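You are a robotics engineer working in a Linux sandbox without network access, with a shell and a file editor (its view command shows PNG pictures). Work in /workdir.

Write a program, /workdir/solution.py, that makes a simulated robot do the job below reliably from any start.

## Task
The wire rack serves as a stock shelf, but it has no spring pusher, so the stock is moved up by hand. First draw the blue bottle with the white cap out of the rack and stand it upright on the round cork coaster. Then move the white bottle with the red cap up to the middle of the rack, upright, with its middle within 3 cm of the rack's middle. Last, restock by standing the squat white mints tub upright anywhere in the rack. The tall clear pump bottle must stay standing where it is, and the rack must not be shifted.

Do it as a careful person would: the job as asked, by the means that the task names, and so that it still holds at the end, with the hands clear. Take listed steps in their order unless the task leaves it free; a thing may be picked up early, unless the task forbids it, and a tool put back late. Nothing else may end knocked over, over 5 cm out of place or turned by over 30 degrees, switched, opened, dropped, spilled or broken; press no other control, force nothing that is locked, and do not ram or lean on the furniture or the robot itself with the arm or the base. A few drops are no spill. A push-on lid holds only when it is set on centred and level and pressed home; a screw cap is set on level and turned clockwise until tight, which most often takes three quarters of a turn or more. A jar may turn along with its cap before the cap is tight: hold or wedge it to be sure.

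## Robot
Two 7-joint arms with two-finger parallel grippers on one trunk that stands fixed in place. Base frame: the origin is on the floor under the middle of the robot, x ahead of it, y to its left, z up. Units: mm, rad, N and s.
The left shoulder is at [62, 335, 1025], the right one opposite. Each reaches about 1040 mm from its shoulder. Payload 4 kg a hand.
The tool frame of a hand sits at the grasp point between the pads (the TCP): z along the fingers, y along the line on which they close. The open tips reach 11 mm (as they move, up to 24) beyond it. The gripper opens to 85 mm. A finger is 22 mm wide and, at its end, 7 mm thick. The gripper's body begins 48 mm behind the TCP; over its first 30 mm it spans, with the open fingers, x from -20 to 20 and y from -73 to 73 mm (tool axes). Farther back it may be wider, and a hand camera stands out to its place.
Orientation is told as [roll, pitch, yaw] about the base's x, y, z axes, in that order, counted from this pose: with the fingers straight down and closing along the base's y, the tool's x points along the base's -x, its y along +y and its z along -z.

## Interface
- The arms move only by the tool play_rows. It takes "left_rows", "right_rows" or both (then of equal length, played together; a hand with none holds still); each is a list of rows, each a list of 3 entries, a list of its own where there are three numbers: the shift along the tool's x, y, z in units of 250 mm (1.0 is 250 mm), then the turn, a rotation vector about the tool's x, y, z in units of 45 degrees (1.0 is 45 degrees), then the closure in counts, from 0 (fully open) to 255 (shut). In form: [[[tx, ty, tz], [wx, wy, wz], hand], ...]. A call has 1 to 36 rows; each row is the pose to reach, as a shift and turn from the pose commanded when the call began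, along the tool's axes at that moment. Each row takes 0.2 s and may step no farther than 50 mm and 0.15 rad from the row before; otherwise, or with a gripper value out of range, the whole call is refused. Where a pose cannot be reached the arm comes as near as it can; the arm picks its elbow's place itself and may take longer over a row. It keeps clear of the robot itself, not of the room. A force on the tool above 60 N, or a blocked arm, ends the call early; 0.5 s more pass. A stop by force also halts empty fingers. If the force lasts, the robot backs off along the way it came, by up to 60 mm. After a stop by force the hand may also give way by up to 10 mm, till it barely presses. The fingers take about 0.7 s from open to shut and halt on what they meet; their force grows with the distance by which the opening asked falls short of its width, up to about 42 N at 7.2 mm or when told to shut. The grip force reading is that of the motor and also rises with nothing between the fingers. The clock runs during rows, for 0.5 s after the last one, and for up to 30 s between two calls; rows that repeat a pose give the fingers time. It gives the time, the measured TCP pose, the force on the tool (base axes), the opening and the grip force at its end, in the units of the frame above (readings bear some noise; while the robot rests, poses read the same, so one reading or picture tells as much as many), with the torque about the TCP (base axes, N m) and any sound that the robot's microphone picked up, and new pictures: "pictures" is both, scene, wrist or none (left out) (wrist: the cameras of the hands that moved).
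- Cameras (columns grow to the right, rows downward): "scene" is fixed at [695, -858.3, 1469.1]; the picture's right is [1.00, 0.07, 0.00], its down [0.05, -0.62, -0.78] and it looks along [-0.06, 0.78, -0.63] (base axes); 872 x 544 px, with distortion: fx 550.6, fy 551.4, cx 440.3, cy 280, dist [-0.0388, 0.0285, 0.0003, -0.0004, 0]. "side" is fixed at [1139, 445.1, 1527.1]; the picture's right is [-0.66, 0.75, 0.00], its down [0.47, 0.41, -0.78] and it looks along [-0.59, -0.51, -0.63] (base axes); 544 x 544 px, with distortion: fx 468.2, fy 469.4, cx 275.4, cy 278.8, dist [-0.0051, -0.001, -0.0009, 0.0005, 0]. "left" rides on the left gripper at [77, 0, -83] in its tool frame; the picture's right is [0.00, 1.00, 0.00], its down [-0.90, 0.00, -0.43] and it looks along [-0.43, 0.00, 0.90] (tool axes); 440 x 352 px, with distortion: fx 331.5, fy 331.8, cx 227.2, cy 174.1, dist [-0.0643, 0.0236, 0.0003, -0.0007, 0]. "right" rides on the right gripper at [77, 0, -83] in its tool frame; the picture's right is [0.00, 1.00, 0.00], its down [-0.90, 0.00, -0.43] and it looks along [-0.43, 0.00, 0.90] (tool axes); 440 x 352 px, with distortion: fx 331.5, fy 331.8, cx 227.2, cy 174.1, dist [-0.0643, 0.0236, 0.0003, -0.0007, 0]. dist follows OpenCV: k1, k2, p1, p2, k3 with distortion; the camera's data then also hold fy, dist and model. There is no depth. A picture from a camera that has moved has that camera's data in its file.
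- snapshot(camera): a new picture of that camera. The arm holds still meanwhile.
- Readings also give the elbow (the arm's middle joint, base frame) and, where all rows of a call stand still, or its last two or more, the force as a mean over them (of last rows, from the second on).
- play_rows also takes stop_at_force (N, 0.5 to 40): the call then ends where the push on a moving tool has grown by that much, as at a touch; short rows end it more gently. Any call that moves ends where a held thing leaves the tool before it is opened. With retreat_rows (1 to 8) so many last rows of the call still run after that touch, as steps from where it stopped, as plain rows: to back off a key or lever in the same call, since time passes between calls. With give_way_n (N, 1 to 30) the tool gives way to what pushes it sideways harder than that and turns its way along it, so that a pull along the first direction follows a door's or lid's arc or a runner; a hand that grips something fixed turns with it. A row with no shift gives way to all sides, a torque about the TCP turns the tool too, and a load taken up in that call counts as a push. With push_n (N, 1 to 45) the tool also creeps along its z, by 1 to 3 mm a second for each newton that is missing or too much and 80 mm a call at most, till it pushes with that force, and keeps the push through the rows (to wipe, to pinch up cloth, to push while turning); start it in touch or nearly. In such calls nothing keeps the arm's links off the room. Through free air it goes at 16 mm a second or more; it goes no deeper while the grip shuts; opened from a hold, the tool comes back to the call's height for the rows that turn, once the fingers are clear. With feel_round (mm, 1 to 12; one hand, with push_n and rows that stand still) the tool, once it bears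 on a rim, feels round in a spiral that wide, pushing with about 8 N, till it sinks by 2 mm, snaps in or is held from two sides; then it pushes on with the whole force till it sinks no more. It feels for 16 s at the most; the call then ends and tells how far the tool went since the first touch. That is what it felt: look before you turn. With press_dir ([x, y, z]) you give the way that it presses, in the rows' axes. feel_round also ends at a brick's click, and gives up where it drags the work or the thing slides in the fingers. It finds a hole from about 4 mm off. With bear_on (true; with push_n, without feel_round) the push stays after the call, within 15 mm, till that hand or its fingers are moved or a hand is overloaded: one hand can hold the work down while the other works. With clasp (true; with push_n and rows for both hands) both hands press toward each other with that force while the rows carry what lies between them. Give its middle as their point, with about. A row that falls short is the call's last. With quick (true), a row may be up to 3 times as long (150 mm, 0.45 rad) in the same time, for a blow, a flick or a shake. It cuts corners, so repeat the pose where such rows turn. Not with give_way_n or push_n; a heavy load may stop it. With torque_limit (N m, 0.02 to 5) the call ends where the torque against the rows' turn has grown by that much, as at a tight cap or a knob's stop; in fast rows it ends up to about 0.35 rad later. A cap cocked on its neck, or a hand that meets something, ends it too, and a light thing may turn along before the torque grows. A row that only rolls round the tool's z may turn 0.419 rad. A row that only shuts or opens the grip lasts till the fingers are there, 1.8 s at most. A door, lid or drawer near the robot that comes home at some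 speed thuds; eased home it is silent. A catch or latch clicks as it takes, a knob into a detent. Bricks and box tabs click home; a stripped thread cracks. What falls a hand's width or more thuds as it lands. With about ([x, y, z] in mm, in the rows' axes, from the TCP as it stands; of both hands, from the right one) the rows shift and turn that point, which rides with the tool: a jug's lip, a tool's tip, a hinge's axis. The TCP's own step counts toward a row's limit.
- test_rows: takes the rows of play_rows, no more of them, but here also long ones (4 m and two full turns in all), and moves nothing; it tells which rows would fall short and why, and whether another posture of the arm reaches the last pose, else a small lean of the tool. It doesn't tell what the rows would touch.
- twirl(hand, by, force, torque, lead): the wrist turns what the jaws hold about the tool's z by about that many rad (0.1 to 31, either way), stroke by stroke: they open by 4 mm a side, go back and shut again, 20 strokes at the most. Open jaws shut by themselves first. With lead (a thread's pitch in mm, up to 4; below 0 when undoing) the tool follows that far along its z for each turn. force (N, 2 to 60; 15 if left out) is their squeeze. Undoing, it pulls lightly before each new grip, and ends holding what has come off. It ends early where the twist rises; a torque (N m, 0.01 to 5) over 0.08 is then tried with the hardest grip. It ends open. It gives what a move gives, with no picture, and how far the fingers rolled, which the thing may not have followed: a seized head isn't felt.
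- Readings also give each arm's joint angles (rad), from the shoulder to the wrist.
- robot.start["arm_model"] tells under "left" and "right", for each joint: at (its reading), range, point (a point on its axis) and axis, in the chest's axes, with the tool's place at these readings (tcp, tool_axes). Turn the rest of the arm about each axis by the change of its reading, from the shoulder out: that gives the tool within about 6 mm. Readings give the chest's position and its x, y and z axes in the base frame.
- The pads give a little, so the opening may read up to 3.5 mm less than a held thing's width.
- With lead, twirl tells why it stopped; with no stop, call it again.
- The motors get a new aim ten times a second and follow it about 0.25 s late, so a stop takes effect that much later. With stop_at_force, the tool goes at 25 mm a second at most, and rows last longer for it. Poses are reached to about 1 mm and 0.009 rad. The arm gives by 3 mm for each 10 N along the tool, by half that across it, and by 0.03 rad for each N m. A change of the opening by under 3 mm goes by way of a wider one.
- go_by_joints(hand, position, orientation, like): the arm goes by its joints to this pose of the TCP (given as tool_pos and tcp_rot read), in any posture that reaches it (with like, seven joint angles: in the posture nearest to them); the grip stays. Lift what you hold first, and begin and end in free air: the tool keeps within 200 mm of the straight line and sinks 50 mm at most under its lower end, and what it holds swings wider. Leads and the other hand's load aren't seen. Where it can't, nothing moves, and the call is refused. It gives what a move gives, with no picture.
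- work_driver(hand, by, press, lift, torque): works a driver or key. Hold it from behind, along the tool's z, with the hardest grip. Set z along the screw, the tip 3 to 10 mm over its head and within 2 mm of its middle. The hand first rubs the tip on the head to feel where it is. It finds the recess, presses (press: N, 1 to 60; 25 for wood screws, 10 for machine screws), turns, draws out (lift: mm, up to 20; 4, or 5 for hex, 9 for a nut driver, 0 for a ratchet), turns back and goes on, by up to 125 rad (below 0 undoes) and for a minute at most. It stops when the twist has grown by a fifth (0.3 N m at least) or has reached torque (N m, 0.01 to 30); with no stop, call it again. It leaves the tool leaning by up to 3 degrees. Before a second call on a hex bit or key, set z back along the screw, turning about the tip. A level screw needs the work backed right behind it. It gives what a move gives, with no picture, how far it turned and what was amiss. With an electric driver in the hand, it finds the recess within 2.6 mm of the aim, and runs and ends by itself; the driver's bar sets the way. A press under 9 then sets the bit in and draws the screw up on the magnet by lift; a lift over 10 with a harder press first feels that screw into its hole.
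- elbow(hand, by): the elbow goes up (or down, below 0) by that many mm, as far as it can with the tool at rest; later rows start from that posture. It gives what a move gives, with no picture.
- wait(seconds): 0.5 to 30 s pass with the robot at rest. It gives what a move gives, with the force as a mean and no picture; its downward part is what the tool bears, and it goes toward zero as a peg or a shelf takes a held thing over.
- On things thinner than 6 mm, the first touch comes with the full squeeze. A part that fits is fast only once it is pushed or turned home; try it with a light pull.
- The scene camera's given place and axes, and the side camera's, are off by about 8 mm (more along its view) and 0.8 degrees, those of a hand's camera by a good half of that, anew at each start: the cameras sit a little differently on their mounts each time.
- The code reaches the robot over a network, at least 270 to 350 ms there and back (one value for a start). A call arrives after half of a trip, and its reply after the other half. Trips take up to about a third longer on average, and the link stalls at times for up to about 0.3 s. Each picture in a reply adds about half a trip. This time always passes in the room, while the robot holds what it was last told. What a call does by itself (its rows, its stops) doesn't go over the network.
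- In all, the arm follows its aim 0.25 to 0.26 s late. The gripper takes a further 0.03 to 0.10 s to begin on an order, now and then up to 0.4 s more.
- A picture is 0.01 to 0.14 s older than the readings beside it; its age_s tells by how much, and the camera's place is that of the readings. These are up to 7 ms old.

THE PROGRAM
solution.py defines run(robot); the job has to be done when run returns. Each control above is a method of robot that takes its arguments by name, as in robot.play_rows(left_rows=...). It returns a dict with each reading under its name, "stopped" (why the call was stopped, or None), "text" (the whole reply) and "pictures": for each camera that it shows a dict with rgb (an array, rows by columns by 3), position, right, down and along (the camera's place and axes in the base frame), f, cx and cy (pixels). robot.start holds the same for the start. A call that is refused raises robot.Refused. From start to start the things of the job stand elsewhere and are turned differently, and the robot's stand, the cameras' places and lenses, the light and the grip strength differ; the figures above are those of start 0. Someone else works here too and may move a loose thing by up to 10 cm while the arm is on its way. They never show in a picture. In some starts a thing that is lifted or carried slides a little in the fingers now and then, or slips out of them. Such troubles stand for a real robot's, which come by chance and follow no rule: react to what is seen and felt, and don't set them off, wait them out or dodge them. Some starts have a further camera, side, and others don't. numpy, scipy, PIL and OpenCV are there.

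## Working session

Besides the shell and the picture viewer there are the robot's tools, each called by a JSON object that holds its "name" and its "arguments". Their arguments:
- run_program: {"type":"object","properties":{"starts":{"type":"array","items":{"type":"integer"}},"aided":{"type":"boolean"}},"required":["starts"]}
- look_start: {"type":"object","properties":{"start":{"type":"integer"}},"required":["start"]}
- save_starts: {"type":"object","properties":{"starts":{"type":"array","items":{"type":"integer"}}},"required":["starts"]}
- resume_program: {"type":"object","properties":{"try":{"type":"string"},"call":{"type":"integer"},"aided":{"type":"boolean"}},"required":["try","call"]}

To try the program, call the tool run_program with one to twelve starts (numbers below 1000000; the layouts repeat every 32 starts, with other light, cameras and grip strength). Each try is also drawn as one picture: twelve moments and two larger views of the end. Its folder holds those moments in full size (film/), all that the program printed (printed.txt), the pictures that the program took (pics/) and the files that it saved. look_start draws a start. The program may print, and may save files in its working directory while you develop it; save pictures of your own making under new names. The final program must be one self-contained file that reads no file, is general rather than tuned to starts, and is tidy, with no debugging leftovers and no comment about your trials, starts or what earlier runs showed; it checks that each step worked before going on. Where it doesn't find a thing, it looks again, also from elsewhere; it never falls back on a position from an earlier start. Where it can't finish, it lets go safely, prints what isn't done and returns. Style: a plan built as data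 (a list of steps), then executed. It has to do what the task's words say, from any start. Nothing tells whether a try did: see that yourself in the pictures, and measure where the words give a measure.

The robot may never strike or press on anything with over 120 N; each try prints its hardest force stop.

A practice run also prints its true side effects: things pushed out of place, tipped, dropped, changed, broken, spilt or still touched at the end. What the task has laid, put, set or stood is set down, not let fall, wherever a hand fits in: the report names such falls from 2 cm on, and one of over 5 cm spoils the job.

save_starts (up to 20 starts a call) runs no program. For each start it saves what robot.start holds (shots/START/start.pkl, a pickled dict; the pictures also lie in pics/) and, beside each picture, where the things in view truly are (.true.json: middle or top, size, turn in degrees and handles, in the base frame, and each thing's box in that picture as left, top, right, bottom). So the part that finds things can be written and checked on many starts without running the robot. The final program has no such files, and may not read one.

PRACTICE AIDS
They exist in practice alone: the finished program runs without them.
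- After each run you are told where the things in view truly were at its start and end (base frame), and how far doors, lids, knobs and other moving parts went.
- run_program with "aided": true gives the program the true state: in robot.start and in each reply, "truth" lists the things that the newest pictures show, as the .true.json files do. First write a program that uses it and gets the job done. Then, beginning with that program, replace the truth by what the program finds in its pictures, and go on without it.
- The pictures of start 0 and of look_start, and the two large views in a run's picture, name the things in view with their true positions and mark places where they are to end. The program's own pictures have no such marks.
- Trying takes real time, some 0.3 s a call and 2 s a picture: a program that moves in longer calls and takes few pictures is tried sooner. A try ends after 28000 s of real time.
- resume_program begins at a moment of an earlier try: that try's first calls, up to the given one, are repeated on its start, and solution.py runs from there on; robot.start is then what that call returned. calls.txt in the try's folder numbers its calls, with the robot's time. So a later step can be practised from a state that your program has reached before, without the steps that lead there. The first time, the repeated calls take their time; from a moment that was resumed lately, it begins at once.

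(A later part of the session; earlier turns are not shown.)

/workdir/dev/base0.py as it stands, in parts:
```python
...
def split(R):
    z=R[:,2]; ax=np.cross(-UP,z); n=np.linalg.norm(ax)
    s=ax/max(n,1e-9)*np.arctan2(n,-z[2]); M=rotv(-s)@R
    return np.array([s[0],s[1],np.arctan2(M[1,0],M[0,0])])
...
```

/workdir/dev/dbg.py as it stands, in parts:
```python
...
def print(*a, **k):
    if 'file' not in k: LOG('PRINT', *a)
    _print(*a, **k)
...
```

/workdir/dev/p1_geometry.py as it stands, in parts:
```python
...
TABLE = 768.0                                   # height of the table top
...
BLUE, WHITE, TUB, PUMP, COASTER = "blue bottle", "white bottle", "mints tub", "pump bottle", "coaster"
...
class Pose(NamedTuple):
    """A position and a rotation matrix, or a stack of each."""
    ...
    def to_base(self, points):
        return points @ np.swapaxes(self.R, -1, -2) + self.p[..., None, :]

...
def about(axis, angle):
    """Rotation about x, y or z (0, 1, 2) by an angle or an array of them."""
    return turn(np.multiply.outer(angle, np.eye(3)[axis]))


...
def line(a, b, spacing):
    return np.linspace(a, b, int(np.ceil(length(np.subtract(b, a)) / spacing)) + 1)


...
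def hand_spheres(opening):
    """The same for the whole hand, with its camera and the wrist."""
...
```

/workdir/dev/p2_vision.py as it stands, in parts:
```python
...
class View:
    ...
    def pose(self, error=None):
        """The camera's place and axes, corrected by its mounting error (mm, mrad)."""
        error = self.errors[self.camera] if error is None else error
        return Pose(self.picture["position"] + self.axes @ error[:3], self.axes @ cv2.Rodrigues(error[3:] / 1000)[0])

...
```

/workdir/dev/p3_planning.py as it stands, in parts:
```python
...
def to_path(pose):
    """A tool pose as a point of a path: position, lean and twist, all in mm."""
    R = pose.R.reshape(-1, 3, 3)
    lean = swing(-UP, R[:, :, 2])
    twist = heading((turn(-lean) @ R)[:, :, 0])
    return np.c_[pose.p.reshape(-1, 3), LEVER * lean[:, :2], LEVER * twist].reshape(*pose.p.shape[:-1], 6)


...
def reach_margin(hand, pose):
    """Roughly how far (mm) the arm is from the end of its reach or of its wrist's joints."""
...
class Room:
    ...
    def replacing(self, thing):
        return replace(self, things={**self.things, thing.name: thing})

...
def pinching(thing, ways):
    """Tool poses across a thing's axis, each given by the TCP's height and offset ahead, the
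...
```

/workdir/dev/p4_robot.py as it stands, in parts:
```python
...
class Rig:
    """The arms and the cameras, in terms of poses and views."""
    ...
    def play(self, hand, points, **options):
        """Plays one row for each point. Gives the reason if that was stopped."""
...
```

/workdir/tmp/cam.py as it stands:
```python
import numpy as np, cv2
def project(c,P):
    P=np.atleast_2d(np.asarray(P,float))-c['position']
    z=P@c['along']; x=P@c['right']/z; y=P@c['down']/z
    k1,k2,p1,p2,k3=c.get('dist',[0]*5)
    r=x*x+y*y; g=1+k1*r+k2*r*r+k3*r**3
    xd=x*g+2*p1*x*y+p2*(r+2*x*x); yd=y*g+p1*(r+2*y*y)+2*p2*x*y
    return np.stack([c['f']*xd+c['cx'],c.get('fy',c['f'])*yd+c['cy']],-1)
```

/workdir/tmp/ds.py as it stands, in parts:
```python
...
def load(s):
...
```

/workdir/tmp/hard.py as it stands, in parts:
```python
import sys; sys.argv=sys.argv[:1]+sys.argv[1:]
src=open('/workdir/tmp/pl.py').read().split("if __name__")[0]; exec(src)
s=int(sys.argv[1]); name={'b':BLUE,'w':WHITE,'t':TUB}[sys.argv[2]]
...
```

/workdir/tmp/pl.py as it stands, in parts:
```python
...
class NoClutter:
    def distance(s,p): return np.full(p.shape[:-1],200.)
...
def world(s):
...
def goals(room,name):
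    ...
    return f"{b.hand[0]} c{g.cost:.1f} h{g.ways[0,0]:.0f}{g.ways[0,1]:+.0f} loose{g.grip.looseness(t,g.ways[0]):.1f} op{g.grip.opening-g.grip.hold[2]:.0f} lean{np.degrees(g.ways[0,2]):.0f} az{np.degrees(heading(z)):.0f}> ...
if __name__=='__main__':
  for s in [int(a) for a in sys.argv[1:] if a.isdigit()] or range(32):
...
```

View /workdir/runs/008_start43/film.png

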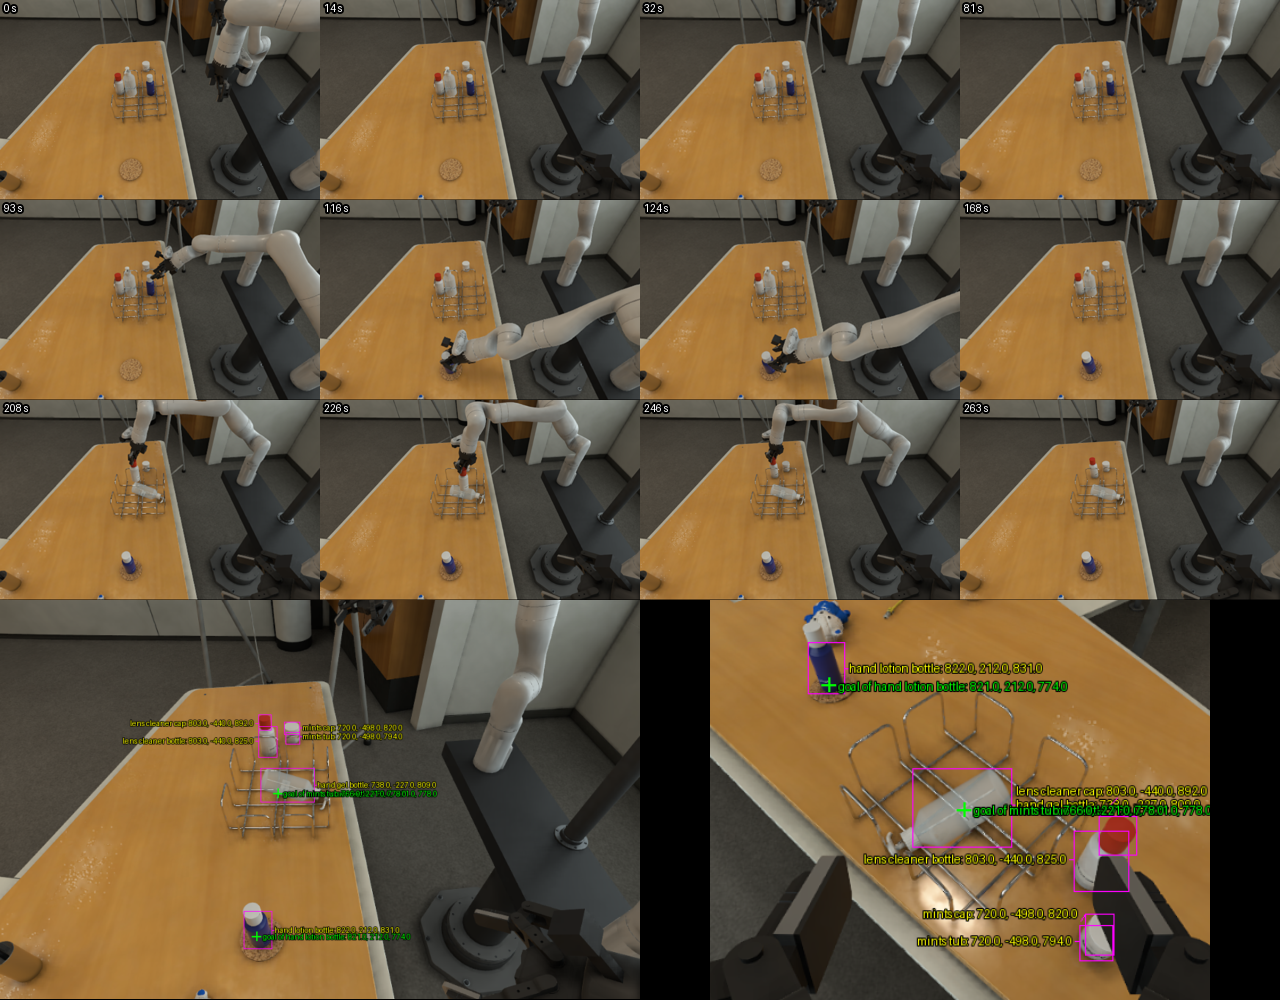

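```bash
cd /workdir && f() { sed -n "/$2/,\$p" runs/008_start$1/log.txt | sed 's/ elb .*\] *STOP.*row \([0-9]*\).*/ STOP \1/; s/ elb .*//; s/: the force on.*//; s/ mint\[.*//' | cut -c1-230 | head -$3; }; f 49 "CHOSE white" 34; echo; f 92 "CHOSE blue" 200 | grep -v "play\|go_b" | head -50; python - <<'E'
import json
for t in json.load(open('/workdir/shots/0/pics/000_scene.true.json')):
    if 'size' in t: print(t['name'],t['size'])
E
```

```text
[50 131s cpu138] CHOSE white bottle r c27.1 h147+5 play4.0 lean28^ spin[ -9.  -16.9] goal[ 815.5 -217.1  778. ] 95.5s
[51 165s cpu138]    play r 2  [539.6, -420.0, 1190.1] F [0.9, 0.1, -0.3] op 44.6
[52 170s cpu138]    play r 17  [930.0, -293.2, 975.4] F [0.6, 0.3, 0.5] op 44.6
[56 170s cpu139] LOOK 1.0s bl0.74/1.6 wh0.63/1.9 pu0.69/0.6 mi0.85/4.6 co0.57/2.4 | blue[779 173   5]t0 err[-1.4 -1.4 -0.1]/0 whit[ 943 -293    0]t4 err[-0.8 -1.5 -1.3]/-0 pump[ 876 -283    2]t0 err[ 0.1 -0.3  2.2]/0
[56 170s cpu140]   path L71 c1393 top976 min-4.0 0.7s ends 25.9 -4.0
[57 175s cpu140]    play r 2  [940.2, -296.8, 956.4] F [0.1, 1.0, -0.1] op 44.6
[58 178s cpu140]    play r 11 5 [937.8, -292.4, 915.4] F [0.6, 0.0, 1.1] op 44.6
[59 179s cpu140]    play r 2  [937.9, -293.2, 916.3] F [-0.8, 1.0, 2.3] op 36.6
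[59 179s cpu140]   place 0.2 [ 815.7 -205.1  778. ]
[59 179s cpu156]   path NONE 15.7s ends -4.0 13.5
[59 179s cpu156] PRINT While trying to move the white bottle to the middle of the rack: there is no free way
[63 179s cpu157] LOOK 1.3s bl0.74/1.5 wh0.64/3.8 pu0.67/1.5 mi0.83/2.0 co0.57/2.4 | blue[779 173   5]t0 err[-1.4 -1.4 -0.1]/0 whit[ 945 -294    3]t4 err[-1.2 -1.6  0.7]/-1 pump[ 876 -283    2]t0 err[ 0.1 -0.3  2.2]/0
[63 179s cpu157]   place 3.4 [ 740. -620.  768.]
[63 179s cpu182]   path L556 c6624 top1066 min-4.0 24.6s ends -4.0 13.4
[64 227s cpu182]    play r 36 5 [924.8, -326.7, 939.5] F [1.3, -1.1, -3.2] op 35.9 STOP 13
[64 227s cpu182] PRINT While trying to move the white bottle to the middle of the rack: stopped in row 13 (right hand)
[68 227s cpu183] LOOK 1.1s bl0.74/1.6 wh0.69/1.5 pu0.64/19.9 mi0.85/6.8 co0.56/2.4 | blue[779 173   5]t0 err[-1.4 -1.4 -0.1]/0 whit[ 929 -324   26]t3 err[ 1.1 -2.2  0.9]/-1 pump[ 869 -302    2]t1 err[-1.1 -1.4  2.3]/1
[68 227s cpu183]   place 3.1 [ 740. -620.  768.]
[68 227s cpu203]   path L433 c1945 top984 min-1.5 19.8s ends -1.5 13.4
[69 254s cpu203]    play r 14 5 [939.1, -361.4, 952.6] F [-1.2, 1.8, -0.2] op 35.9
[70 257s cpu203]    play r 11  [773.6, -599.3, 959.1] F [0.0, 1.1, -1.0] op 35.9
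[74 257s cpu204] LOOK 1.0s bl0.74/1.6 wh0.82/7.3 pu0.83/17.2 mi0.78/4.3 co0.56/2.3 | blue[779 173   5]t0 err[-1.4 -1.4 -0.1]/0 whit[ 768 -611   46]t5 err[-1.9 -1.3  0. ]/1 pump[ 884 -307    2]t0 err[-0.9 -1.5  1.8]/0
[74 257s cpu204]   place 0.8 [ 740. -620.  768.]
[74 257s cpu205]   path L54 c77 top960 min13.4 0.7s ends 44.3 13.4
[75 262s cpu205]    play r 5  [743.4, -620.4, 927.0] F [0.5, 0.1, -1.1] op 35.9
[76 266s cpu205]    play r 15 3 [742.7, -619.5, 914.0] F [0.1, 0.4, 0.4] op 35.9 STOP 14
[80 266s cpu206] LOOK 1.1s bl0.74/1.6 wh0.82/1.2 pu0.83/0.2 mi0.77/0.6 co0.57/2.3 | blue[779 173   5]t0 err[-1.4 -1.4 -0.1]/0 whit[ 739 -618    0]t0 err[-1.7 -1.6 -0.4]/-2 pump[ 884 -307    2]t0 err[-0.9 -1.5  1.8]/0
[81 270s cpu206]    play r 2  [742.8, -620.5, 913.9] F [-0.3, 0.4, -0.2] op 44.9
[81 270s cpu207]   path L479 c704 top1190 min3.5 1.1s ends 3.5 60.0
[82 274s cpu207]    play r 8 5 [749.3, -620.3, 946.6] F [-0.1, 0.1, 0.5] op 44.9
[83 278s cpu207]    play r 14  [538.9, -419.2, 1189.1] F [0.3, 0.1, 0.0] op 44.9
[84 279s cpu207]    play r 2  [538.7, -419.1, 1189.3] F [-0.4, 0.0, 0.9] op 84.9
[85 281s cpu207]    go_b r 0  [540.4, -419.8, 1190.2] F [0.9, 0.3, 0.4] op 84.9
[89 281s cpu209] LOOK 1.2s bl0.77/1.4 wh0.93/2.9 pu0.81/0.4 mi0.8/3.6 co0.53/2.1 | blue[779 173   5]t0 err[-1.4 -1.4 -0.1]/0 whit[ 739 -618    0]t0 err[-1.7 -3.6  0.6]/0 pump[ 884 -307    2]t0 err[-0.9 -1.5  1.8]/0

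[25 81s cpu30] LOOK 1.2s bl0.74/1.1 wh0.73/1.9 pu0.68/2.2 mi0.54/3.0 co0.55/1.1 | blue[ 760 -114   29]t94 err[ 0.4 -0.  -0.9]/-0 whit[ 867 -113   32]t95 err[ 1.2  0.6 -0.7]/1 pump[ 878 -217    2]t1 err[1.2 0.6 2.1]/-0
[25 81s cpu31]   path L70 c533 top865 min4.8 1.0s ends 18.1 4.9
[28 92s cpu31]   place 0.2 [882.  311.9 774. ]
[28 92s cpu48]   path L714 c1787 top974 min-1.7 16.9s ends -1.7 13.5
[34 118s cpu50] LOOK 1.5s bl0.56/2.3 wh0.74/1.9 pu0.73/3.1 mi0.85/0.6 co0.49/1.7 | blue[870 280  59]t8 err[0.3 0.7 0.9]/-0 whit[ 867 -113   32]t95 err[ 1.2  1.6 -0.7]/1 pump[ 879 -217    3]t1 err[ 0.6 -0.1  3. ]/1
[34 118s cpu50]   place 0.2 [882.  311.9 774. ]
[34 118s cpu51]   path L56 c91 top874 min13.5 0.9s ends 50.5 13.5
[40 128s cpu52] LOOK 1.4s bl0.59/2.2 wh0.75/2.0 pu0.74/0.3 mi0.84/0.6 co0.48/1.5 | blue[882 312   7]t0 err[0.8 0.6 0.2]/0 whit[ 867 -113   32]t95 err[ 1.2  1.6 -0.7]/1 pump[ 879 -217    3]t1 err[ 0.6 -0.1  3. ]/1
[41 132s cpu54]   path L658 c791 top1190 min8.8 1.9s ends 8.8 60.0
[49 149s cpu55] LOOK 1.2s bl0.7/1.6 wh0.77/1.9 pu0.78/1.6 mi0.83/0.6 co0.46/0.2 | blue[882 312   7]t0 err[0.8 0.6 1.2]/0 whit[ 867 -113   32]t95 err[ 1.2  1.6 -0.7]/1 pump[ 879 -217    3]t1 err[ 0.6 -0.1  3. ]/1
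[49 149s cpu62]   grasps [16.4 19.6 23.9 24.5 43.7 45.4 52.9 53.7 58.1 69. ] 6.4s
[49 149s cpu69]   grasps [ 17.3  17.6  17.7  18.2  19.4  20.   55.7  69.  209.6 209.9] 7.3s
[49 149s cpu75]   grasps [ 19.8  19.8  19.9  20.7  21.4  21.6  23.4  23.4 156.4 256.9] 5.8s
[49 149s cpu78]   path L867 c1627 top1190 min-0.4 2.5s ends 60.0 -0.4
[49 149s cpu82]   path L612 c2149 top956 min-1.4 4.5s ends -1.4 9.8
[50 149s cpu82]    test every row is in reach
[56 186s cpu84] LOOK 1.2s bl0.58/4.1 wh0.69/2.4 pu0.74/3.5 mi0.71/0.3 co0.43/1.5 | blue[879 312   4]t1 err[-1.2  1.2 -1.7]/1 whit[ 867 -113   32]t95 err[ 1.2  1.6 -0.7]/1 pump[ 876 -219    2]t0 err[-1.2 -1.3  1.7]/0
[56 186s cpu85]   path L71 c758 top866 min-0.4 1.2s ends 21.2 -0.4
[58 196s cpu85] PRINT While trying to move the white bottle to the middle of the rack: stopped in row 14 (left hand)
[62 196s cpu86] LOOK 1.4s bl0.58/0.0 wh0.7/4.0 pu0.72/3.1 mi0.73/0.4 co0.44/1.3 | blue[879 312   4]t1 err[-1.2  1.2 -1.7]/1 whit[ 868 -117   31]t95 err[ 0.6 -0.1 -1.7]/1 pump[ 878 -217    3]t1 err[ 0.4 -0.3  2.5]/1
[62 196s cpu89]   path L866 c1407 top1190 min2.4 2.5s ends 2.4 60.0
[70 213s cpu90] LOOK 1.3s bl0.7/3.2 wh0.78/2.1 pu0.78/2.1 mi0.83/0.6 co0.48/0.1 | blue[882 313   6]t0 err[0.4 1.6 0. ]/0 whit[ 868 -117   31]t95 err[ 0.6 -0.1 -1.7]/1 pump[ 878 -217    3]t1 err[ 0.4 -0.3  2.5]/1
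[70 213s cpu97]   grasps [ 74.9  80.9  99.2  99.9 105.  116.1 214.6 214.7 220.5 287.2] 6.7s
[70 213s cpu103]   grasps [ 29.7  33.8  42.8  44.7  69.   72.1 210.3 210.4 210.5 210.8] 5.7s
[70 213s cpu106]   grasps [20.1 20.4 21.3 21.3 21.4 22.1 22.6 22.8 33.7 34.2] 3.6s
[70 213s cpu108]   path L777 c1272 top1190 min3.8 1.6s ends 60.0 3.8
[70 213s cpu112]   path L842 c1657 top971 min-2.1 4.0s ends -2.1 13.5
[71 213s cpu112]    test every row is in reach
[77 245s cpu114] LOOK 1.4s bl0.58/3.3 wh0.76/1.4 pu0.72/1.2 mi0.84/0.6 co0.46/1.7 | blue[879 312   4]t1 err[-1.3  1.1 -1.7]/1 whit[ 868 -117   31]t95 err[ 0.6 -0.1 -1.7]/1 pump[ 878 -217    3]t1 err[ 0.4 -0.3  2.5]/1
[77 245s cpu115]   path L69 c521 top864 min3.8 1.2s ends 38.8 4.0
[79 254s cpu115] PRINT While trying to move the white bottle to the middle of the rack: stopped in row 9 (left hand)
[83 254s cpu116] LOOK 1.1s bl0.58/0.0 wh0.71/1.8 pu0.74/0.4 mi0.84/0.5 co0.46/1.6 | blue[879 312   4]t1 err[-1.3  1.1 -1.7]/1 whit[ 868 -117   31]t95 err[ 0.6 -0.1 -1.7]/1 pump[ 878 -217    3]t1 err[ 0.4 -0.3  2.5]/1
[83 254s cpu118]   path L770 c1197 top1190 min3.3 1.6s ends 3.3 60.0
[91 269s cpu119] LOOK 1.4s bl0.7/3.2 wh0.77/2.4 pu0.77/1.9 mi0.84/0.6 co0.46/0.2 | blue[882 313   6]t0 err[0.4 1.6 0.1]/0 whit[ 868 -117   31]t95 err[ 0.6 -0.1 -1.7]/1 pump[ 878 -217    3]t1 err[ 0.4 -0.3  2.5]/1
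[91 269s cpu127]   grasps [ 67.6  73.   74.9  96.6 107.5 215.1 216.  218.2 251.1 306.4] 7.6s
[91 269s cpu134]   grasps [ 28.8  33.4  51.5 209.7 209.8 210.1 210.2 210.6 211.5 211.6] 7.1s
[91 269s cpu139]   grasps [ 21.4  21.9  22.5  23.6  24.   24.9  25.5  29.1  33.8 124.8] 5.5s
[91 269s cpu141]   path L805 c1341 top1190 min2.7 1.9s ends 60.0 2.7
[91 269s cpu146]   path L853 c1668 top971 min-2.1 4.3s ends -2.1 13.5
[92 269s cpu146]    test every row is in reach
[98 306s cpu147] LOOK 1.1s bl0.58/3.3 wh0.79/1.4 pu0.71/1.3 mi0.83/0.5 co0.45/1.5 | blue[879 312   4]t1 err[-1.3  1.1 -1.7]/1 whit[ 868 -117   31]t95 err[ 0.6 -0.1 -1.7]/1 pump[ 878 -217    3]t1 err[ 0.4 -0.3  2.5]/1
[98 306s cpu148]   path L70 c557 top869 min2.7 0.8s ends 29.4 2.7
[101 316s cpu148]   place 9.4 [740. 509. 794.]
[101 316s cpu151]   path L840 c1631 top976 min-2.0 3.5s ends -2.0 13.5
[107 327s cpu153] LOOK 1.1s bl0.65/1.3 wh0.69/3.4 pu0.73/0.3 mi0.84/0.6 co0.38/1.6 | blue[879 312   4]t1 err[-1.3  1.1 -1.7]/1 whit[744 469  78]t90 err[-0.5  2.1  0.6]/-0 pump[ 878 -217    3]t1 err[ 0.4 -0.3  2.5]/1
[107 327s cpu153]   place 9.6 [740. 509. 794.]
[107 327s cpu153]   path L60 c91 top858 min13.5 0.5s ends 51.8 13.5
[113 335s cpu154] LOOK 0.9s bl0.66/1.3 wh0.75/3.3 pu0.73/0.3 mi0.82/0.6 co0.45/1.3 | blue[879 312   4]t1 err[-1.3  1.1 -1.7]/1 whit[740 510  27]t89 err[-0.4  2.8  2.1]/-1 pump[ 878 -217    3]t1 err[ 0.4 -0.3  2.5]/1
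[114 340s cpu155]   path L507 c786 top1190 min3.8 1.2s ends 3.8 60.0
[122 350s cpu157] LOOK 1.1s bl0.69/3.5 wh0.97/3.2 pu0.77/1.9 mi0.84/0.6 co0.46/0.2 | blue[882 313   6]t0 err[0.4 1.6 0.2]/0 whit[739 512  28]t91 err[-0.7  4.4  1.6]/1 pump[ 878 -217    3]t1 err[ 0.4 -0.3  2.5]/1
```

```bash
cd /workdir && ls tmp/*.py; cat tmp/ds.py | head -30; head -c 900 shots/0/pics/000_scene.true.json; echo; python - <<'E'
import pickle
L=pickle.load(open('/workdir/runs/008_start58/looks.pkl','rb'))
print([(l[0],l[1]) for l in L][:45])
for k,v in L[32][5].items(): print(k,{a:b for a,b in v.items() if a not in('name','box')})
E
```

```text
tmp/cam.py
tmp/crops.py
tmp/ds.py
tmp/fitrack.py
tmp/hard.py
tmp/pl.py
tmp/pt.py
tmp/tr.py
tmp/worlds.py
tmp/x.py
import sys,pickle,glob,re; sys.path.insert(0,'/workdir/tmp')
import numpy as np, cv2
from cam import project
STARTS=[32,35,41,52,55,56,59,60,61,62,47,57]
def load(s):
    log=pickle.load(open(f'/workdir/runs/004_start{s}/log.pkl','rb'))
    V=[];T={};st={}
    for i,r in enumerate(log):
        st.update({k:v for k,v in r.items() if k.startswith(('left_','right_'))})
        for t in r['truth']: T.setdefault(t['name']+('_top' if 'top' in t else ''),t)
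        for c,p in r['pictures'].items(): V.append((c,p,dict(st),i))
    return log[0],V,T
{"time_s": 0.0, "things": [{"name": "hand lotion bottle", "centre": [702.0, -214.0, 825.0], "size": [48.0, 48.0, 115.0], "yaw": -90.0, "tilt": 0, "foot_top_z": [768.0, 883.0], "box": [452, 322, 482, 378]}, {"name": "coaster", "top": [633.0, 227.0, 774.0], "size": [80.0, 80.0], "yaw": 82.0}, {"name": "lens cleaner bottle", "centre": [890.0, -242.0, 827.0], "size": [52.0, 52.0, 115.0], "yaw": -91.0, "tilt": 4, "foot_top_z": [768.0, 886.0], "box": [564, 338, 601, 398]}, {"name": "wire rack", "top": [767.0, -156.0, 778.0], "size": [280.0, 240.0], "yaw": -90.0}, {"name": "mints tub", "centre": [720.0, -449.0, 794.0], "size": [48.0, 48.0, 52.0], "yaw": -90.0, "tilt": 0, "foot_top_z": [768.0, 820.0], "box": [455, 482, 491, 510]}, {"name": "hand gel bottle", "centre": [827.0, -233.0, 848.0], "size": [68.0, 68.0, 160.0], "yaw": -92.0, "tilt": 0, "foot_top_z": [768.0, 928.0], "box": [519, 309, 571
[(0, 'scene'), (0, 'right'), (0, 'left'), (0, 'side'), (3, 'scene'), (4, 'side'), (6, 'left'), (8, 'left'), (10, 'left'), (13, 'right'), (15, 'right'), (17, 'right'), (22, 'scene'), (23, 'side'), (24, 'left'), (25, 'right'), (31, 'scene'), (32, 'side'), (33, 'left'), (34, 'right'), (37, 'scene'), (38, 'side'), (39, 'left'), (40, 'right'), (46, 'scene'), (47, 'side'), (48, 'left'), (49, 'right'), (53, 'scene'), (54, 'side'), (55, 'left'), (56, 'right'), (61, 'scene'), (62, 'side'), (63, 'left'), (64, 'right'), (66, 'scene'), (67, 'side'), (68, 'left'), (69, 'right'), (72, 'scene'), (73, 'side'), (74, 'left'), (75, 'right'), (78, 'scene')]
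hand lotion bottle {'centre': [640.0, 297.0, 831.0], 'size': [48.0, 48.0, 115.0], 'yaw': -92.0, 'tilt': 0, 'foot_top_z': [774.0, 889.0]}
lens cleaner bottle {'centre': [879.0, -302.0, 845.0], 'size': [52.0, 52.0, 115.0], 'yaw': -90.0, 'tilt': 4, 'foot_top_z': [786.0, 904.0]}
mints tub {'centre': [720.0, -485.0, 794.0], 'size': [48.0, 48.0, 52.0], 'yaw': -90.0, 'tilt': 0, 'foot_top_z': [768.0, 820.0]}
hand gel bottle {'centre': [820.0, -279.0, 848.0], 'size': [68.0, 68.0, 160.0], 'yaw': -108.0, 'tilt': 0, 'foot_top_z': [768.0, 928.0]}
hand lotion cap {'centre': [640.0, 297.0, 898.0], 'size': [34.0, 34.0, 36.0], 'yaw': -92.0, 'tilt': 0, 'foot_top_z': [880.0, 916.0]}
gel pump {'centre': [822.0, -272.0, 961.0], 'handles': [[820.0, -279.0, 968.0]], 'moves': 'slides', 'axis': [0.0, 0.0, -1.0], 'now': -0.0, 'shut_open': [0.0, 14.0]}
coaster {'centre': [641.0, 296.0, 771.0], 'size': [100.0, 100.0, 6.0], 'yaw': -65.0, 'tilt': 0, 'foot_top_z': [768.0, 774.0]}
mints cap {'centre': [720.0, -485.0, 820.0], 'size': [51.0, 51.0, 18.0], 'yaw': -90.0, 'tilt': 0, 'foot_top_z': [811.0, 829.0]}
gel pump collar {'centre': [820.0, -279.0, 860.0], 'size': [34.0, 34.0, 164.0], 'yaw': -108.0, 'tilt': 0, 'foot_top_z': [778.0, 942.0]}
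wire rack {'centre': [767.0, -201.0, 828.0], 'size': [327.0, 292.0, 112.0], 'yaw': -95.0, 'tilt': 3, 'foot_top_z': [764.0, 893.0]}
lens cleaner cap {'centre': [874.0, -302.0, 911.0], 'size': [37.0, 37.0, 36.0], 'yaw': -90.0, 'tilt': 4, 'foot_top_z': [892.0, 930.0]}
plush toy {'centre': [952.0, 397.0, 797.0], 'corners': [[1024.0, 449.0, 804.0], [985.0, 482.0, 796.0], [881.0, 365.0, 802.0], [939.0, 319.0, 802.0]], 'top_z': 837.0}
```

```bash
cd /workdir && cat > tmp/j.py <<'E'
src=open('/workdir/tmp/pl.py').read().split("if __name__")[0]; exec(src)
for s in (0,17,11):
    room=world(s); room=room.replacing(goals(room,BLUE)[0].thing); t=room.things[WHITE]; pump=room.things[PUMP]
    print(s, pump.foot, pump.spout, t.foot)
    for h,ah,lean,spin in ((149,2,20,-3),(147,5,28,-9),(140,0,20,0),(140,0,30,0),(140,0,40,0),(140,0,25,-30),(140,0,25,30),(140,0,35,30),(140,0,35,-30),(140,0,45,30)):
        P=pinching(t,np.array([h,ah,np.radians(lean),0,np.radians(spin)])); S=hand_spheres(45); C=P.to_base(S[:,:3]); d=pump.distance(C)-S[:,3]
        blk=(S[:,0]<-29)&(S[:,3]==9); i=d[~blk].argmin()
        print(h,lean,spin,'reach',round(float(reach_margin('right',P))),'block',d[blk].min().round(1),'rest',d[~blk].min().round(1),S[~blk][i],(C[~blk][i]-pump.foot))
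E
python tmp/j.py; python - <<'E'
import pickle,cv2,numpy as np
L=pickle.load(open('/workdir/runs/008_start49/looks.pkl','rb'))
ims=[]
for l in L:
    if l[0] in (60,61) :
        im=cv2.imdecode(l[2]['rgb'],1)[:,:,::-1]; p=l[2]; P=np.array([900,-290,950.])-p['position']; u=p['cx']+p['f']*P@p['right']/(P@p['along']); v=p['cy']+p['f']*P@p['down']/(P@p['along'])
        u,v=int(u),int(v); ims.append(cv2.resize(im[max(v-110,0):v+90,u-80:u+80],(640,800),interpolation=cv2.INTER_CUBIC))
cv2.imwrite('/workdir/tmp/a.png',np.hstack(ims))
E
```

```text
0 [ 826.8 -233.6  770.2] [ 825.7 -198.5  965.2] [ 893.1 -242.3  768.7]
149 20 -3 reach 6 block 1.8 rest 2.6 [ -9.   0. -69.  11.] [ 21.9  -7.2 206.7]
147 28 -9 reach 41 block -3.0 rest -4.0 [ -9.   0. -69.  11.] [ 17.5  -3.2 199.3]
140 20 0 reach 11 block -5.6 rest -1.8 [ -9. -15. -79.  11.] [ 16.4   6.2 206.8]
140 30 0 reach 62 block 3.3 rest -13.0 [ -9. -15. -79.  11.] [  5.1   6.2 198.7]
140 40 0 reach 109 block 5.5 rest -14.5 [  0. -15. -79.  11.] [  1.9   6.2 195.1]
140 25 -30 reach 8 block -8.8 rest -8.5 [-13.5  14.  -72.    6. ] [  8.7   0.4 194.6]
140 25 30 reach 25 block 20.0 rest -7.2 [ -7.  -56.7 -65.7   7. ] [ -5.   23.3 190.7]
140 35 30 reach 69 block 23.6 rest -9.4 [  7.  -56.7 -65.7   7. ] [ -3.2  24.4 192. ]
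140 35 -30 reach 45 block 3.2 rest -15.8 [ -9.  15. -79.  11.] [ -0.4   4.6 194. ]
140 45 30 reach 108 block 28.0 rest -10.0 [-13.5 -22.1 -46.8   6. ] [  7.2 -10.9 158.4]
17 [ 876. -283.  768.] [ 876. -248.  963.] [ 940.  -291.   769.5]
149 20 -3 reach -65 block 8.5 rest 14.7 [ -9.   0. -69.  11.] [ 34.   -6.4 212.3]
147 28 -9 reach -28 block -4.3 rest 6.7 [ -9.   0. -69.  11.] [ 29.1  -2.5 205.2]
140 20 0 reach -61 block -0.5 rest 9.8 [ -9. -15. -69.  11.] [ 31.9   7.  203.3]
140 30 0 reach -8 block -7.0 rest -2.9 [ -9. -15. -79.  11.] [ 16.7   7.  205.4]
140 40 0 reach 41 block 2.4 rest -14.0 [ -9. -15. -79.  11.] [  6.3   7.  196.2]
140 25 -30 reach -58 block -7.7 rest 1.5 [ -9.  15. -69.  11.] [ 24.2  -2.3 200.2]
140 25 30 reach -51 block 18.0 rest -6.2 [ -7.  -56.7 -65.7   7. ] [  6.1  24.1 198.1]
140 35 30 reach -6 block 23.3 rest -8.8 [ -7.  -56.7 -65.7   7. ] [ -1.9  19.4 191.3]
140 35 -30 reach -17 block -8.1 rest -10.0 [ -9.  15. -79.  11.] [ 10.9   5.4 201.1]
140 45 30 reach 33 block 24.1 rest -10.9 [  7.  -56.7 -65.7   7. ] [ -0.3  20.4 192.9]
11 [ 822. -276.  768.] [ 822. -241.  963.] [ 890.  -291.   769.5]
149 20 -3 reach -17 block 8.0 rest 18.8 [ -9. -15. -69.  11.] [ 38.8   1.6 212.3]
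147 28 -9 reach 20 block -4.5 rest 11.8 [ -9.   0. -79.  11.] [ 28.5  -8.7 214. ]
140 20 0 reach -12 block -0.5 rest 13.0 [ -9. -15. -79.  11.] [ 32.5   0.  212.7]
140 30 0 reach 40 block -8.5 rest -0.9 [ -9. -15. -79.  11.] [ 20.7   0.  205.4]
140 40 0 reach 90 block 0.7 rest -13.0 [ -9. -15. -79.  11.] [ 10.3   0.  196.2]
140 25 -30 reach -10 block -7.5 rest 5.5 [ -9.  15. -79.  11.] [ 24.5  -7.2 209.3]
140 25 30 reach -2 block 24.4 rest -2.4 [ -7.  -56.7 -65.7   7. ] [ 10.1  17.1 198.1]
140 35 30 reach 42 block 28.6 rest -8.8 [ -7.  -56.7 -65.7   7. ] [  2.1  12.4 191.3]
140 35 -30 reach 31 block -11.2 rest -7.8 [ -9.  15. -79.  11.] [ 14.9  -1.6 201.1]
140 45 30 reach 82 block 29.6 rest -11.5 [  0.  -50.  -77.4   7. ] [ -4.4   0.9 196.2]
```

View /workdir/tmp/a.png

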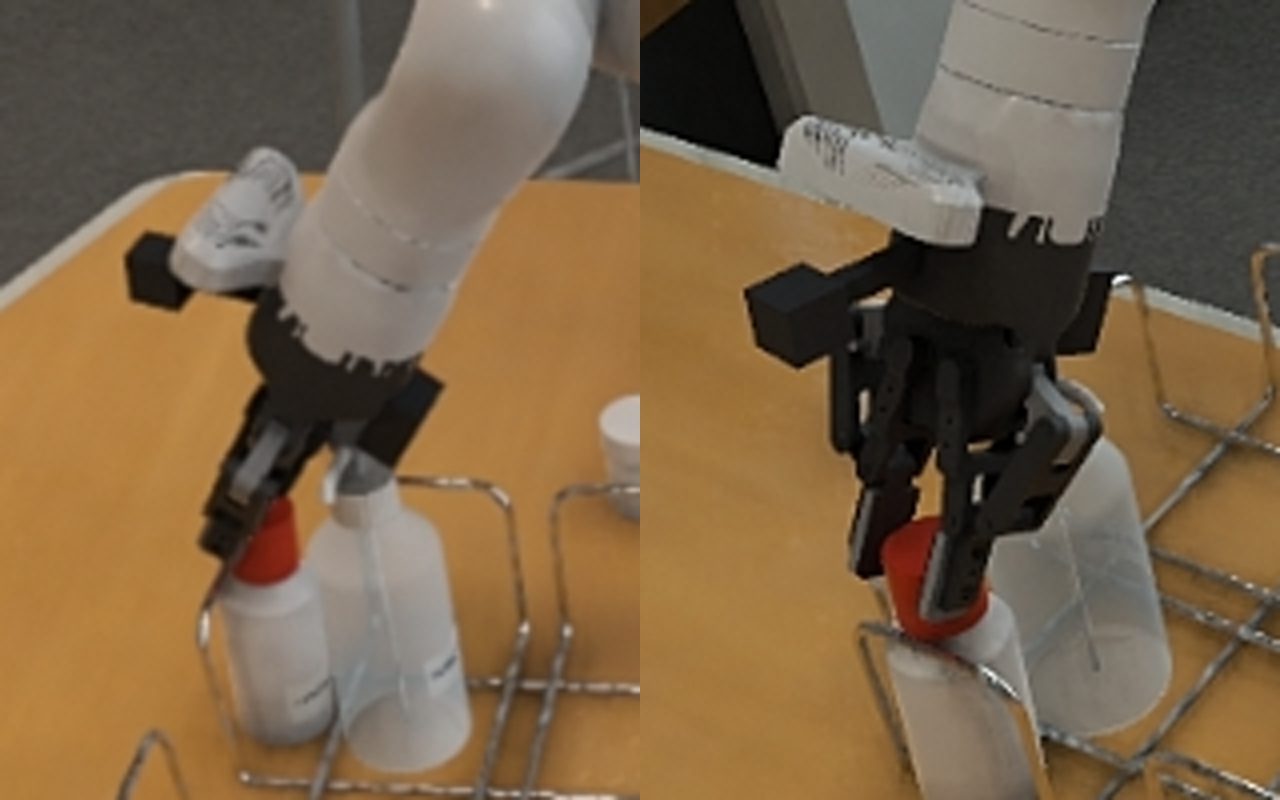

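```bash
cd /workdir && cat > dev/e4.py <<'E'

def run(robot):
    np.set_printoptions(linewidth=220, suppress=True, precision=1)
    rig = Rig(robot); h = 'right'; rig.closures[h] = 255
    start = rig.pose(h)
    def show(tag):
        r = robot.snapshot(camera='side' if 'side' in rig.fixed_cameras else 'scene'); w = robot.wait(seconds=0.6)
        T = {t['name']: t for t in r['truth'] if 'centre' in t}
        f = lambda n: f"{T[n]['centre']}t{T[n].get('tilt')}y{T[n].get('yaw')}" if n in T else '-'
        print(tag, 'F', w['right_ft_force'], 'W', f('lens cleaner bottle'), 'P', f('hand gel bottle'), 'R', f('wire rack'), T.get('gel pump', {}).get('now'))
    def go(deg, dx, dz):
        foot = np.array([893.0, start.p[1], TABLE]); R = about(1, -np.radians(deg))
        P = Pose(foot + R @ (start.p - foot) + (dx, 0, dz), R @ start.R)
        s = rig.play(h, line(to_path(rig.aims[h]), to_path(P), 3)[1:], stop_at_force=6); show(f'{deg} {dx} {dz} {s and "STOP"}')
    show('start')
    for dz in (3, 6, 9): go(0, 0, dz)
    go(0, 0, 1)
    for a in ((3, 0, 2), (6, 0, 3), (6, 0, 8), (6, -3, 14), (6, -8, 22), (3, -14, 40), (0, -17, 70), (0, -17, 110), (0, -17, 140)): go(*a)
E
cat dev/p1_geometry.py dev/p2_vision.py dev/p3_planning.py dev/p4_robot.py dev/e4.py > solution.py; sed -n 58,62p runs/008_start58/calls.txt | cut -c1-100; grep -n "op 3[56]" runs/008_start64/log.txt | head -3 | cut -c1-100
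```

```text
58 193.1 s play_rows
59 194.7 s play_rows
60 213.3 s play_rows
61 213.6 s snapshot
62 214.3 s snapshot
58:[59 183s cpu90]    play r 2  [884.6, -242.6, 917.4] F [0.6, -0.3, -0.3] op 36.5 elb [ 450 -270 11
61:[60 208s cpu109]    play r 27 5 [855.3, -161.0, 975.6] F [-0.4, -0.2, -0.6] op 36.5 elb [ 410 -23
62:[61 211s cpu109]    play r 7  [778.1, -137.0, 972.4] F [-0.4, -0.4, -0.2] op 36.5 elb [ 352 -178 
```

{"name": "resume_program", "arguments": {"try": "008_start58", "call": 59, "aided": true}}

```text
start 58: the program ran to its end; ended at 240 s after 41 calls; force stops 0; side effects: lens cleaner/cap is still touched; picture: runs/009_start58/film.png
truly, at the start (base frame, mm): hand lotion bottle middle [702.0, -270.0, 825.0], turned -90.0 degrees; coaster top [641.0, 296.0, 774.0], turned -65.0 degrees; lens cleaner bottle middle [890.0, -278.0, 827.0], turned -91.0 degrees; wire rack top [767.0, -192.0, 778.0], turned -90.0 degrees; mints tub middle [720.0, -485.0, 794.0], turned -90.0 degrees; hand gel bottle middle [822.0, -263.0, 848.0], turned -107.0 degrees; hand lotion cap middle [702.0, -270.0, 892.0], turned -90.0 degrees; gel pump middle [824.0, -255.0, 961.0], slid to -0.0 (shut 0.0, open 14.0)
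truly, at the end (base frame, mm): hand lotion bottle middle [640.0, 296.0, 831.0], turned -92.0 degrees; coaster top [641.0, 296.0, 774.0], turned -65.0 degrees; lens cleaner bottle middle [871.0, -280.0, 935.0], turned -89.0 degrees; wire rack top [769.0, -192.0, 778.0], turned -90.0 degrees; mints tub middle [720.0, -485.0, 794.0], turned -90.0 degrees; hand gel bottle middle [819.0, -263.0, 849.0], turned -109.0 degrees; lens cleaner cap middle [865.0, -281.0, 1002.0], turned -89.0 degrees; gel pump middle [819.0, -254.0, 962.0], slid to -0.0 (shut 0.0, open 14.0); gel pump collar middle [819.0, -263.0, 861.0], turned -109.0 degrees; wire rack middle [769.0, -192.0, 823.0], turned -91.0 degrees; mints cap middle [720.0, -485.0, 820.0], turned -90.0 degrees; hand lotion cap middle [640.0, 296.0, 898.0], turned -92.0 degrees; coaster middle [641.0, 296.0, 771.0], turned -65.0 degrees
truly, parts that move: gel pump slides from 0 (shut) to 14 (open) mm: -0 at the start, -0 to -0 on the way, -0 at the end
start F [-1.2, 0.2, -0.6] W [890.0, -279.0, 827.0]t4y-89.0 P [822.0, -263.0, 848.0]t0y-107.0 R [767.0, -192.0, 823.0]t0y-91.0 -0.0
0 0 3 None F [0.3, 1.2, -0.3] W [890.0, -279.0, 830.0]t4y-89.0 P [822.0, -263.0, 848.0]t0y-107.0 R [767.0, -192.0, 823.0]t0y-91.0 -0.0
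0 0 6 None F [-1.3, 1.2, -2.3] W [889.0, -278.0, 832.0]t4y-89.0 P [822.0, -263.0, 848.0]t0y-107.0 R [768.0, -192.0, 823.0]t0y-91.0 -0.0
0 0 9 None F [-1.1, 0.0, -2.2] W [890.0, -279.0, 835.0]t4y-89.0 P [822.0, -263.0, 848.0]t0y-107.0 R [770.0, -192.0, 823.0]t0y-90.0 -0.0
0 0 1 None F [1.7, 0.8, -0.3] W [892.0, -279.0, 829.0]t4y-89.0 P [822.0, -263.0, 848.0]t0y-107.0 R [770.0, -192.0, 823.0]t0y-90.0 -0.0
3 0 2 None F [0.5, -0.8, -0.2] W [888.0, -279.0, 829.0]t7y-89.0 P [821.0, -262.0, 848.0]t1y-107.0 R [770.0, -192.0, 823.0]t0y-91.0 -0.0
6 0 3 None F [1.3, 0.3, 2.8] W [885.0, -279.0, 831.0]t10y-88.0 P [818.0, -261.0, 849.0]t3y-107.0 R [769.0, -192.0, 823.0]t0y-91.0 -0.0
6 0 8 None F [0.3, -0.3, -0.1] W [885.0, -279.0, 834.0]t10y-88.0 P [820.0, -262.0, 849.0]t1y-107.0 R [769.0, -192.0, 823.0]t0y-91.0 -0.0
6 -3 14 None F [-0.5, -0.4, -0.2] W [881.0, -280.0, 840.0]t10y-89.0 P [820.0, -262.0, 849.0]t1y-107.0 R [769.0, -192.0, 823.0]t0y-91.0 -0.0
6 -8 22 None F [0.1, -0.2, -0.1] W [877.0, -280.0, 848.0]t10y-89.0 P [817.0, -261.0, 850.0]t3y-107.0 R [769.0, -192.0, 823.0]t0y-91.0 -0.0
3 -14 40 None F [1.3, 0.0, -0.3] W [873.0, -279.0, 867.0]t7y-89.0 P [817.0, -261.0, 850.0]t4y-108.0 R [769.0, -192.0, 823.0]t0y-91.0 -0.0
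0 -17 70 None F [-0.7, -0.7, -0.9] W [873.0, -280.0, 897.0]t4y-89.0 P [818.0, -262.0, 849.0]t2y-108.0 R [769.0, -192.0, 823.0]t0y-91.0 -0.0
0 -17 110 STOP F [0.1, -1.3, -0.3] W [872.0, -280.0, 925.0]t5y-89.0 P [819.0, -263.0, 849.0]t1y-108.0 R [769.0, -192.0, 823.0]t0y-91.0 -0.0
0 -17 140 STOP F [0.4, -0.4, 0.3] W [871.0, -280.0, 936.0]t5y-89.0 P [819.0, -263.0, 849.0]t1y-108.0 R [769.0, -192.0, 823.0]t0y-91.0 -0.0
```

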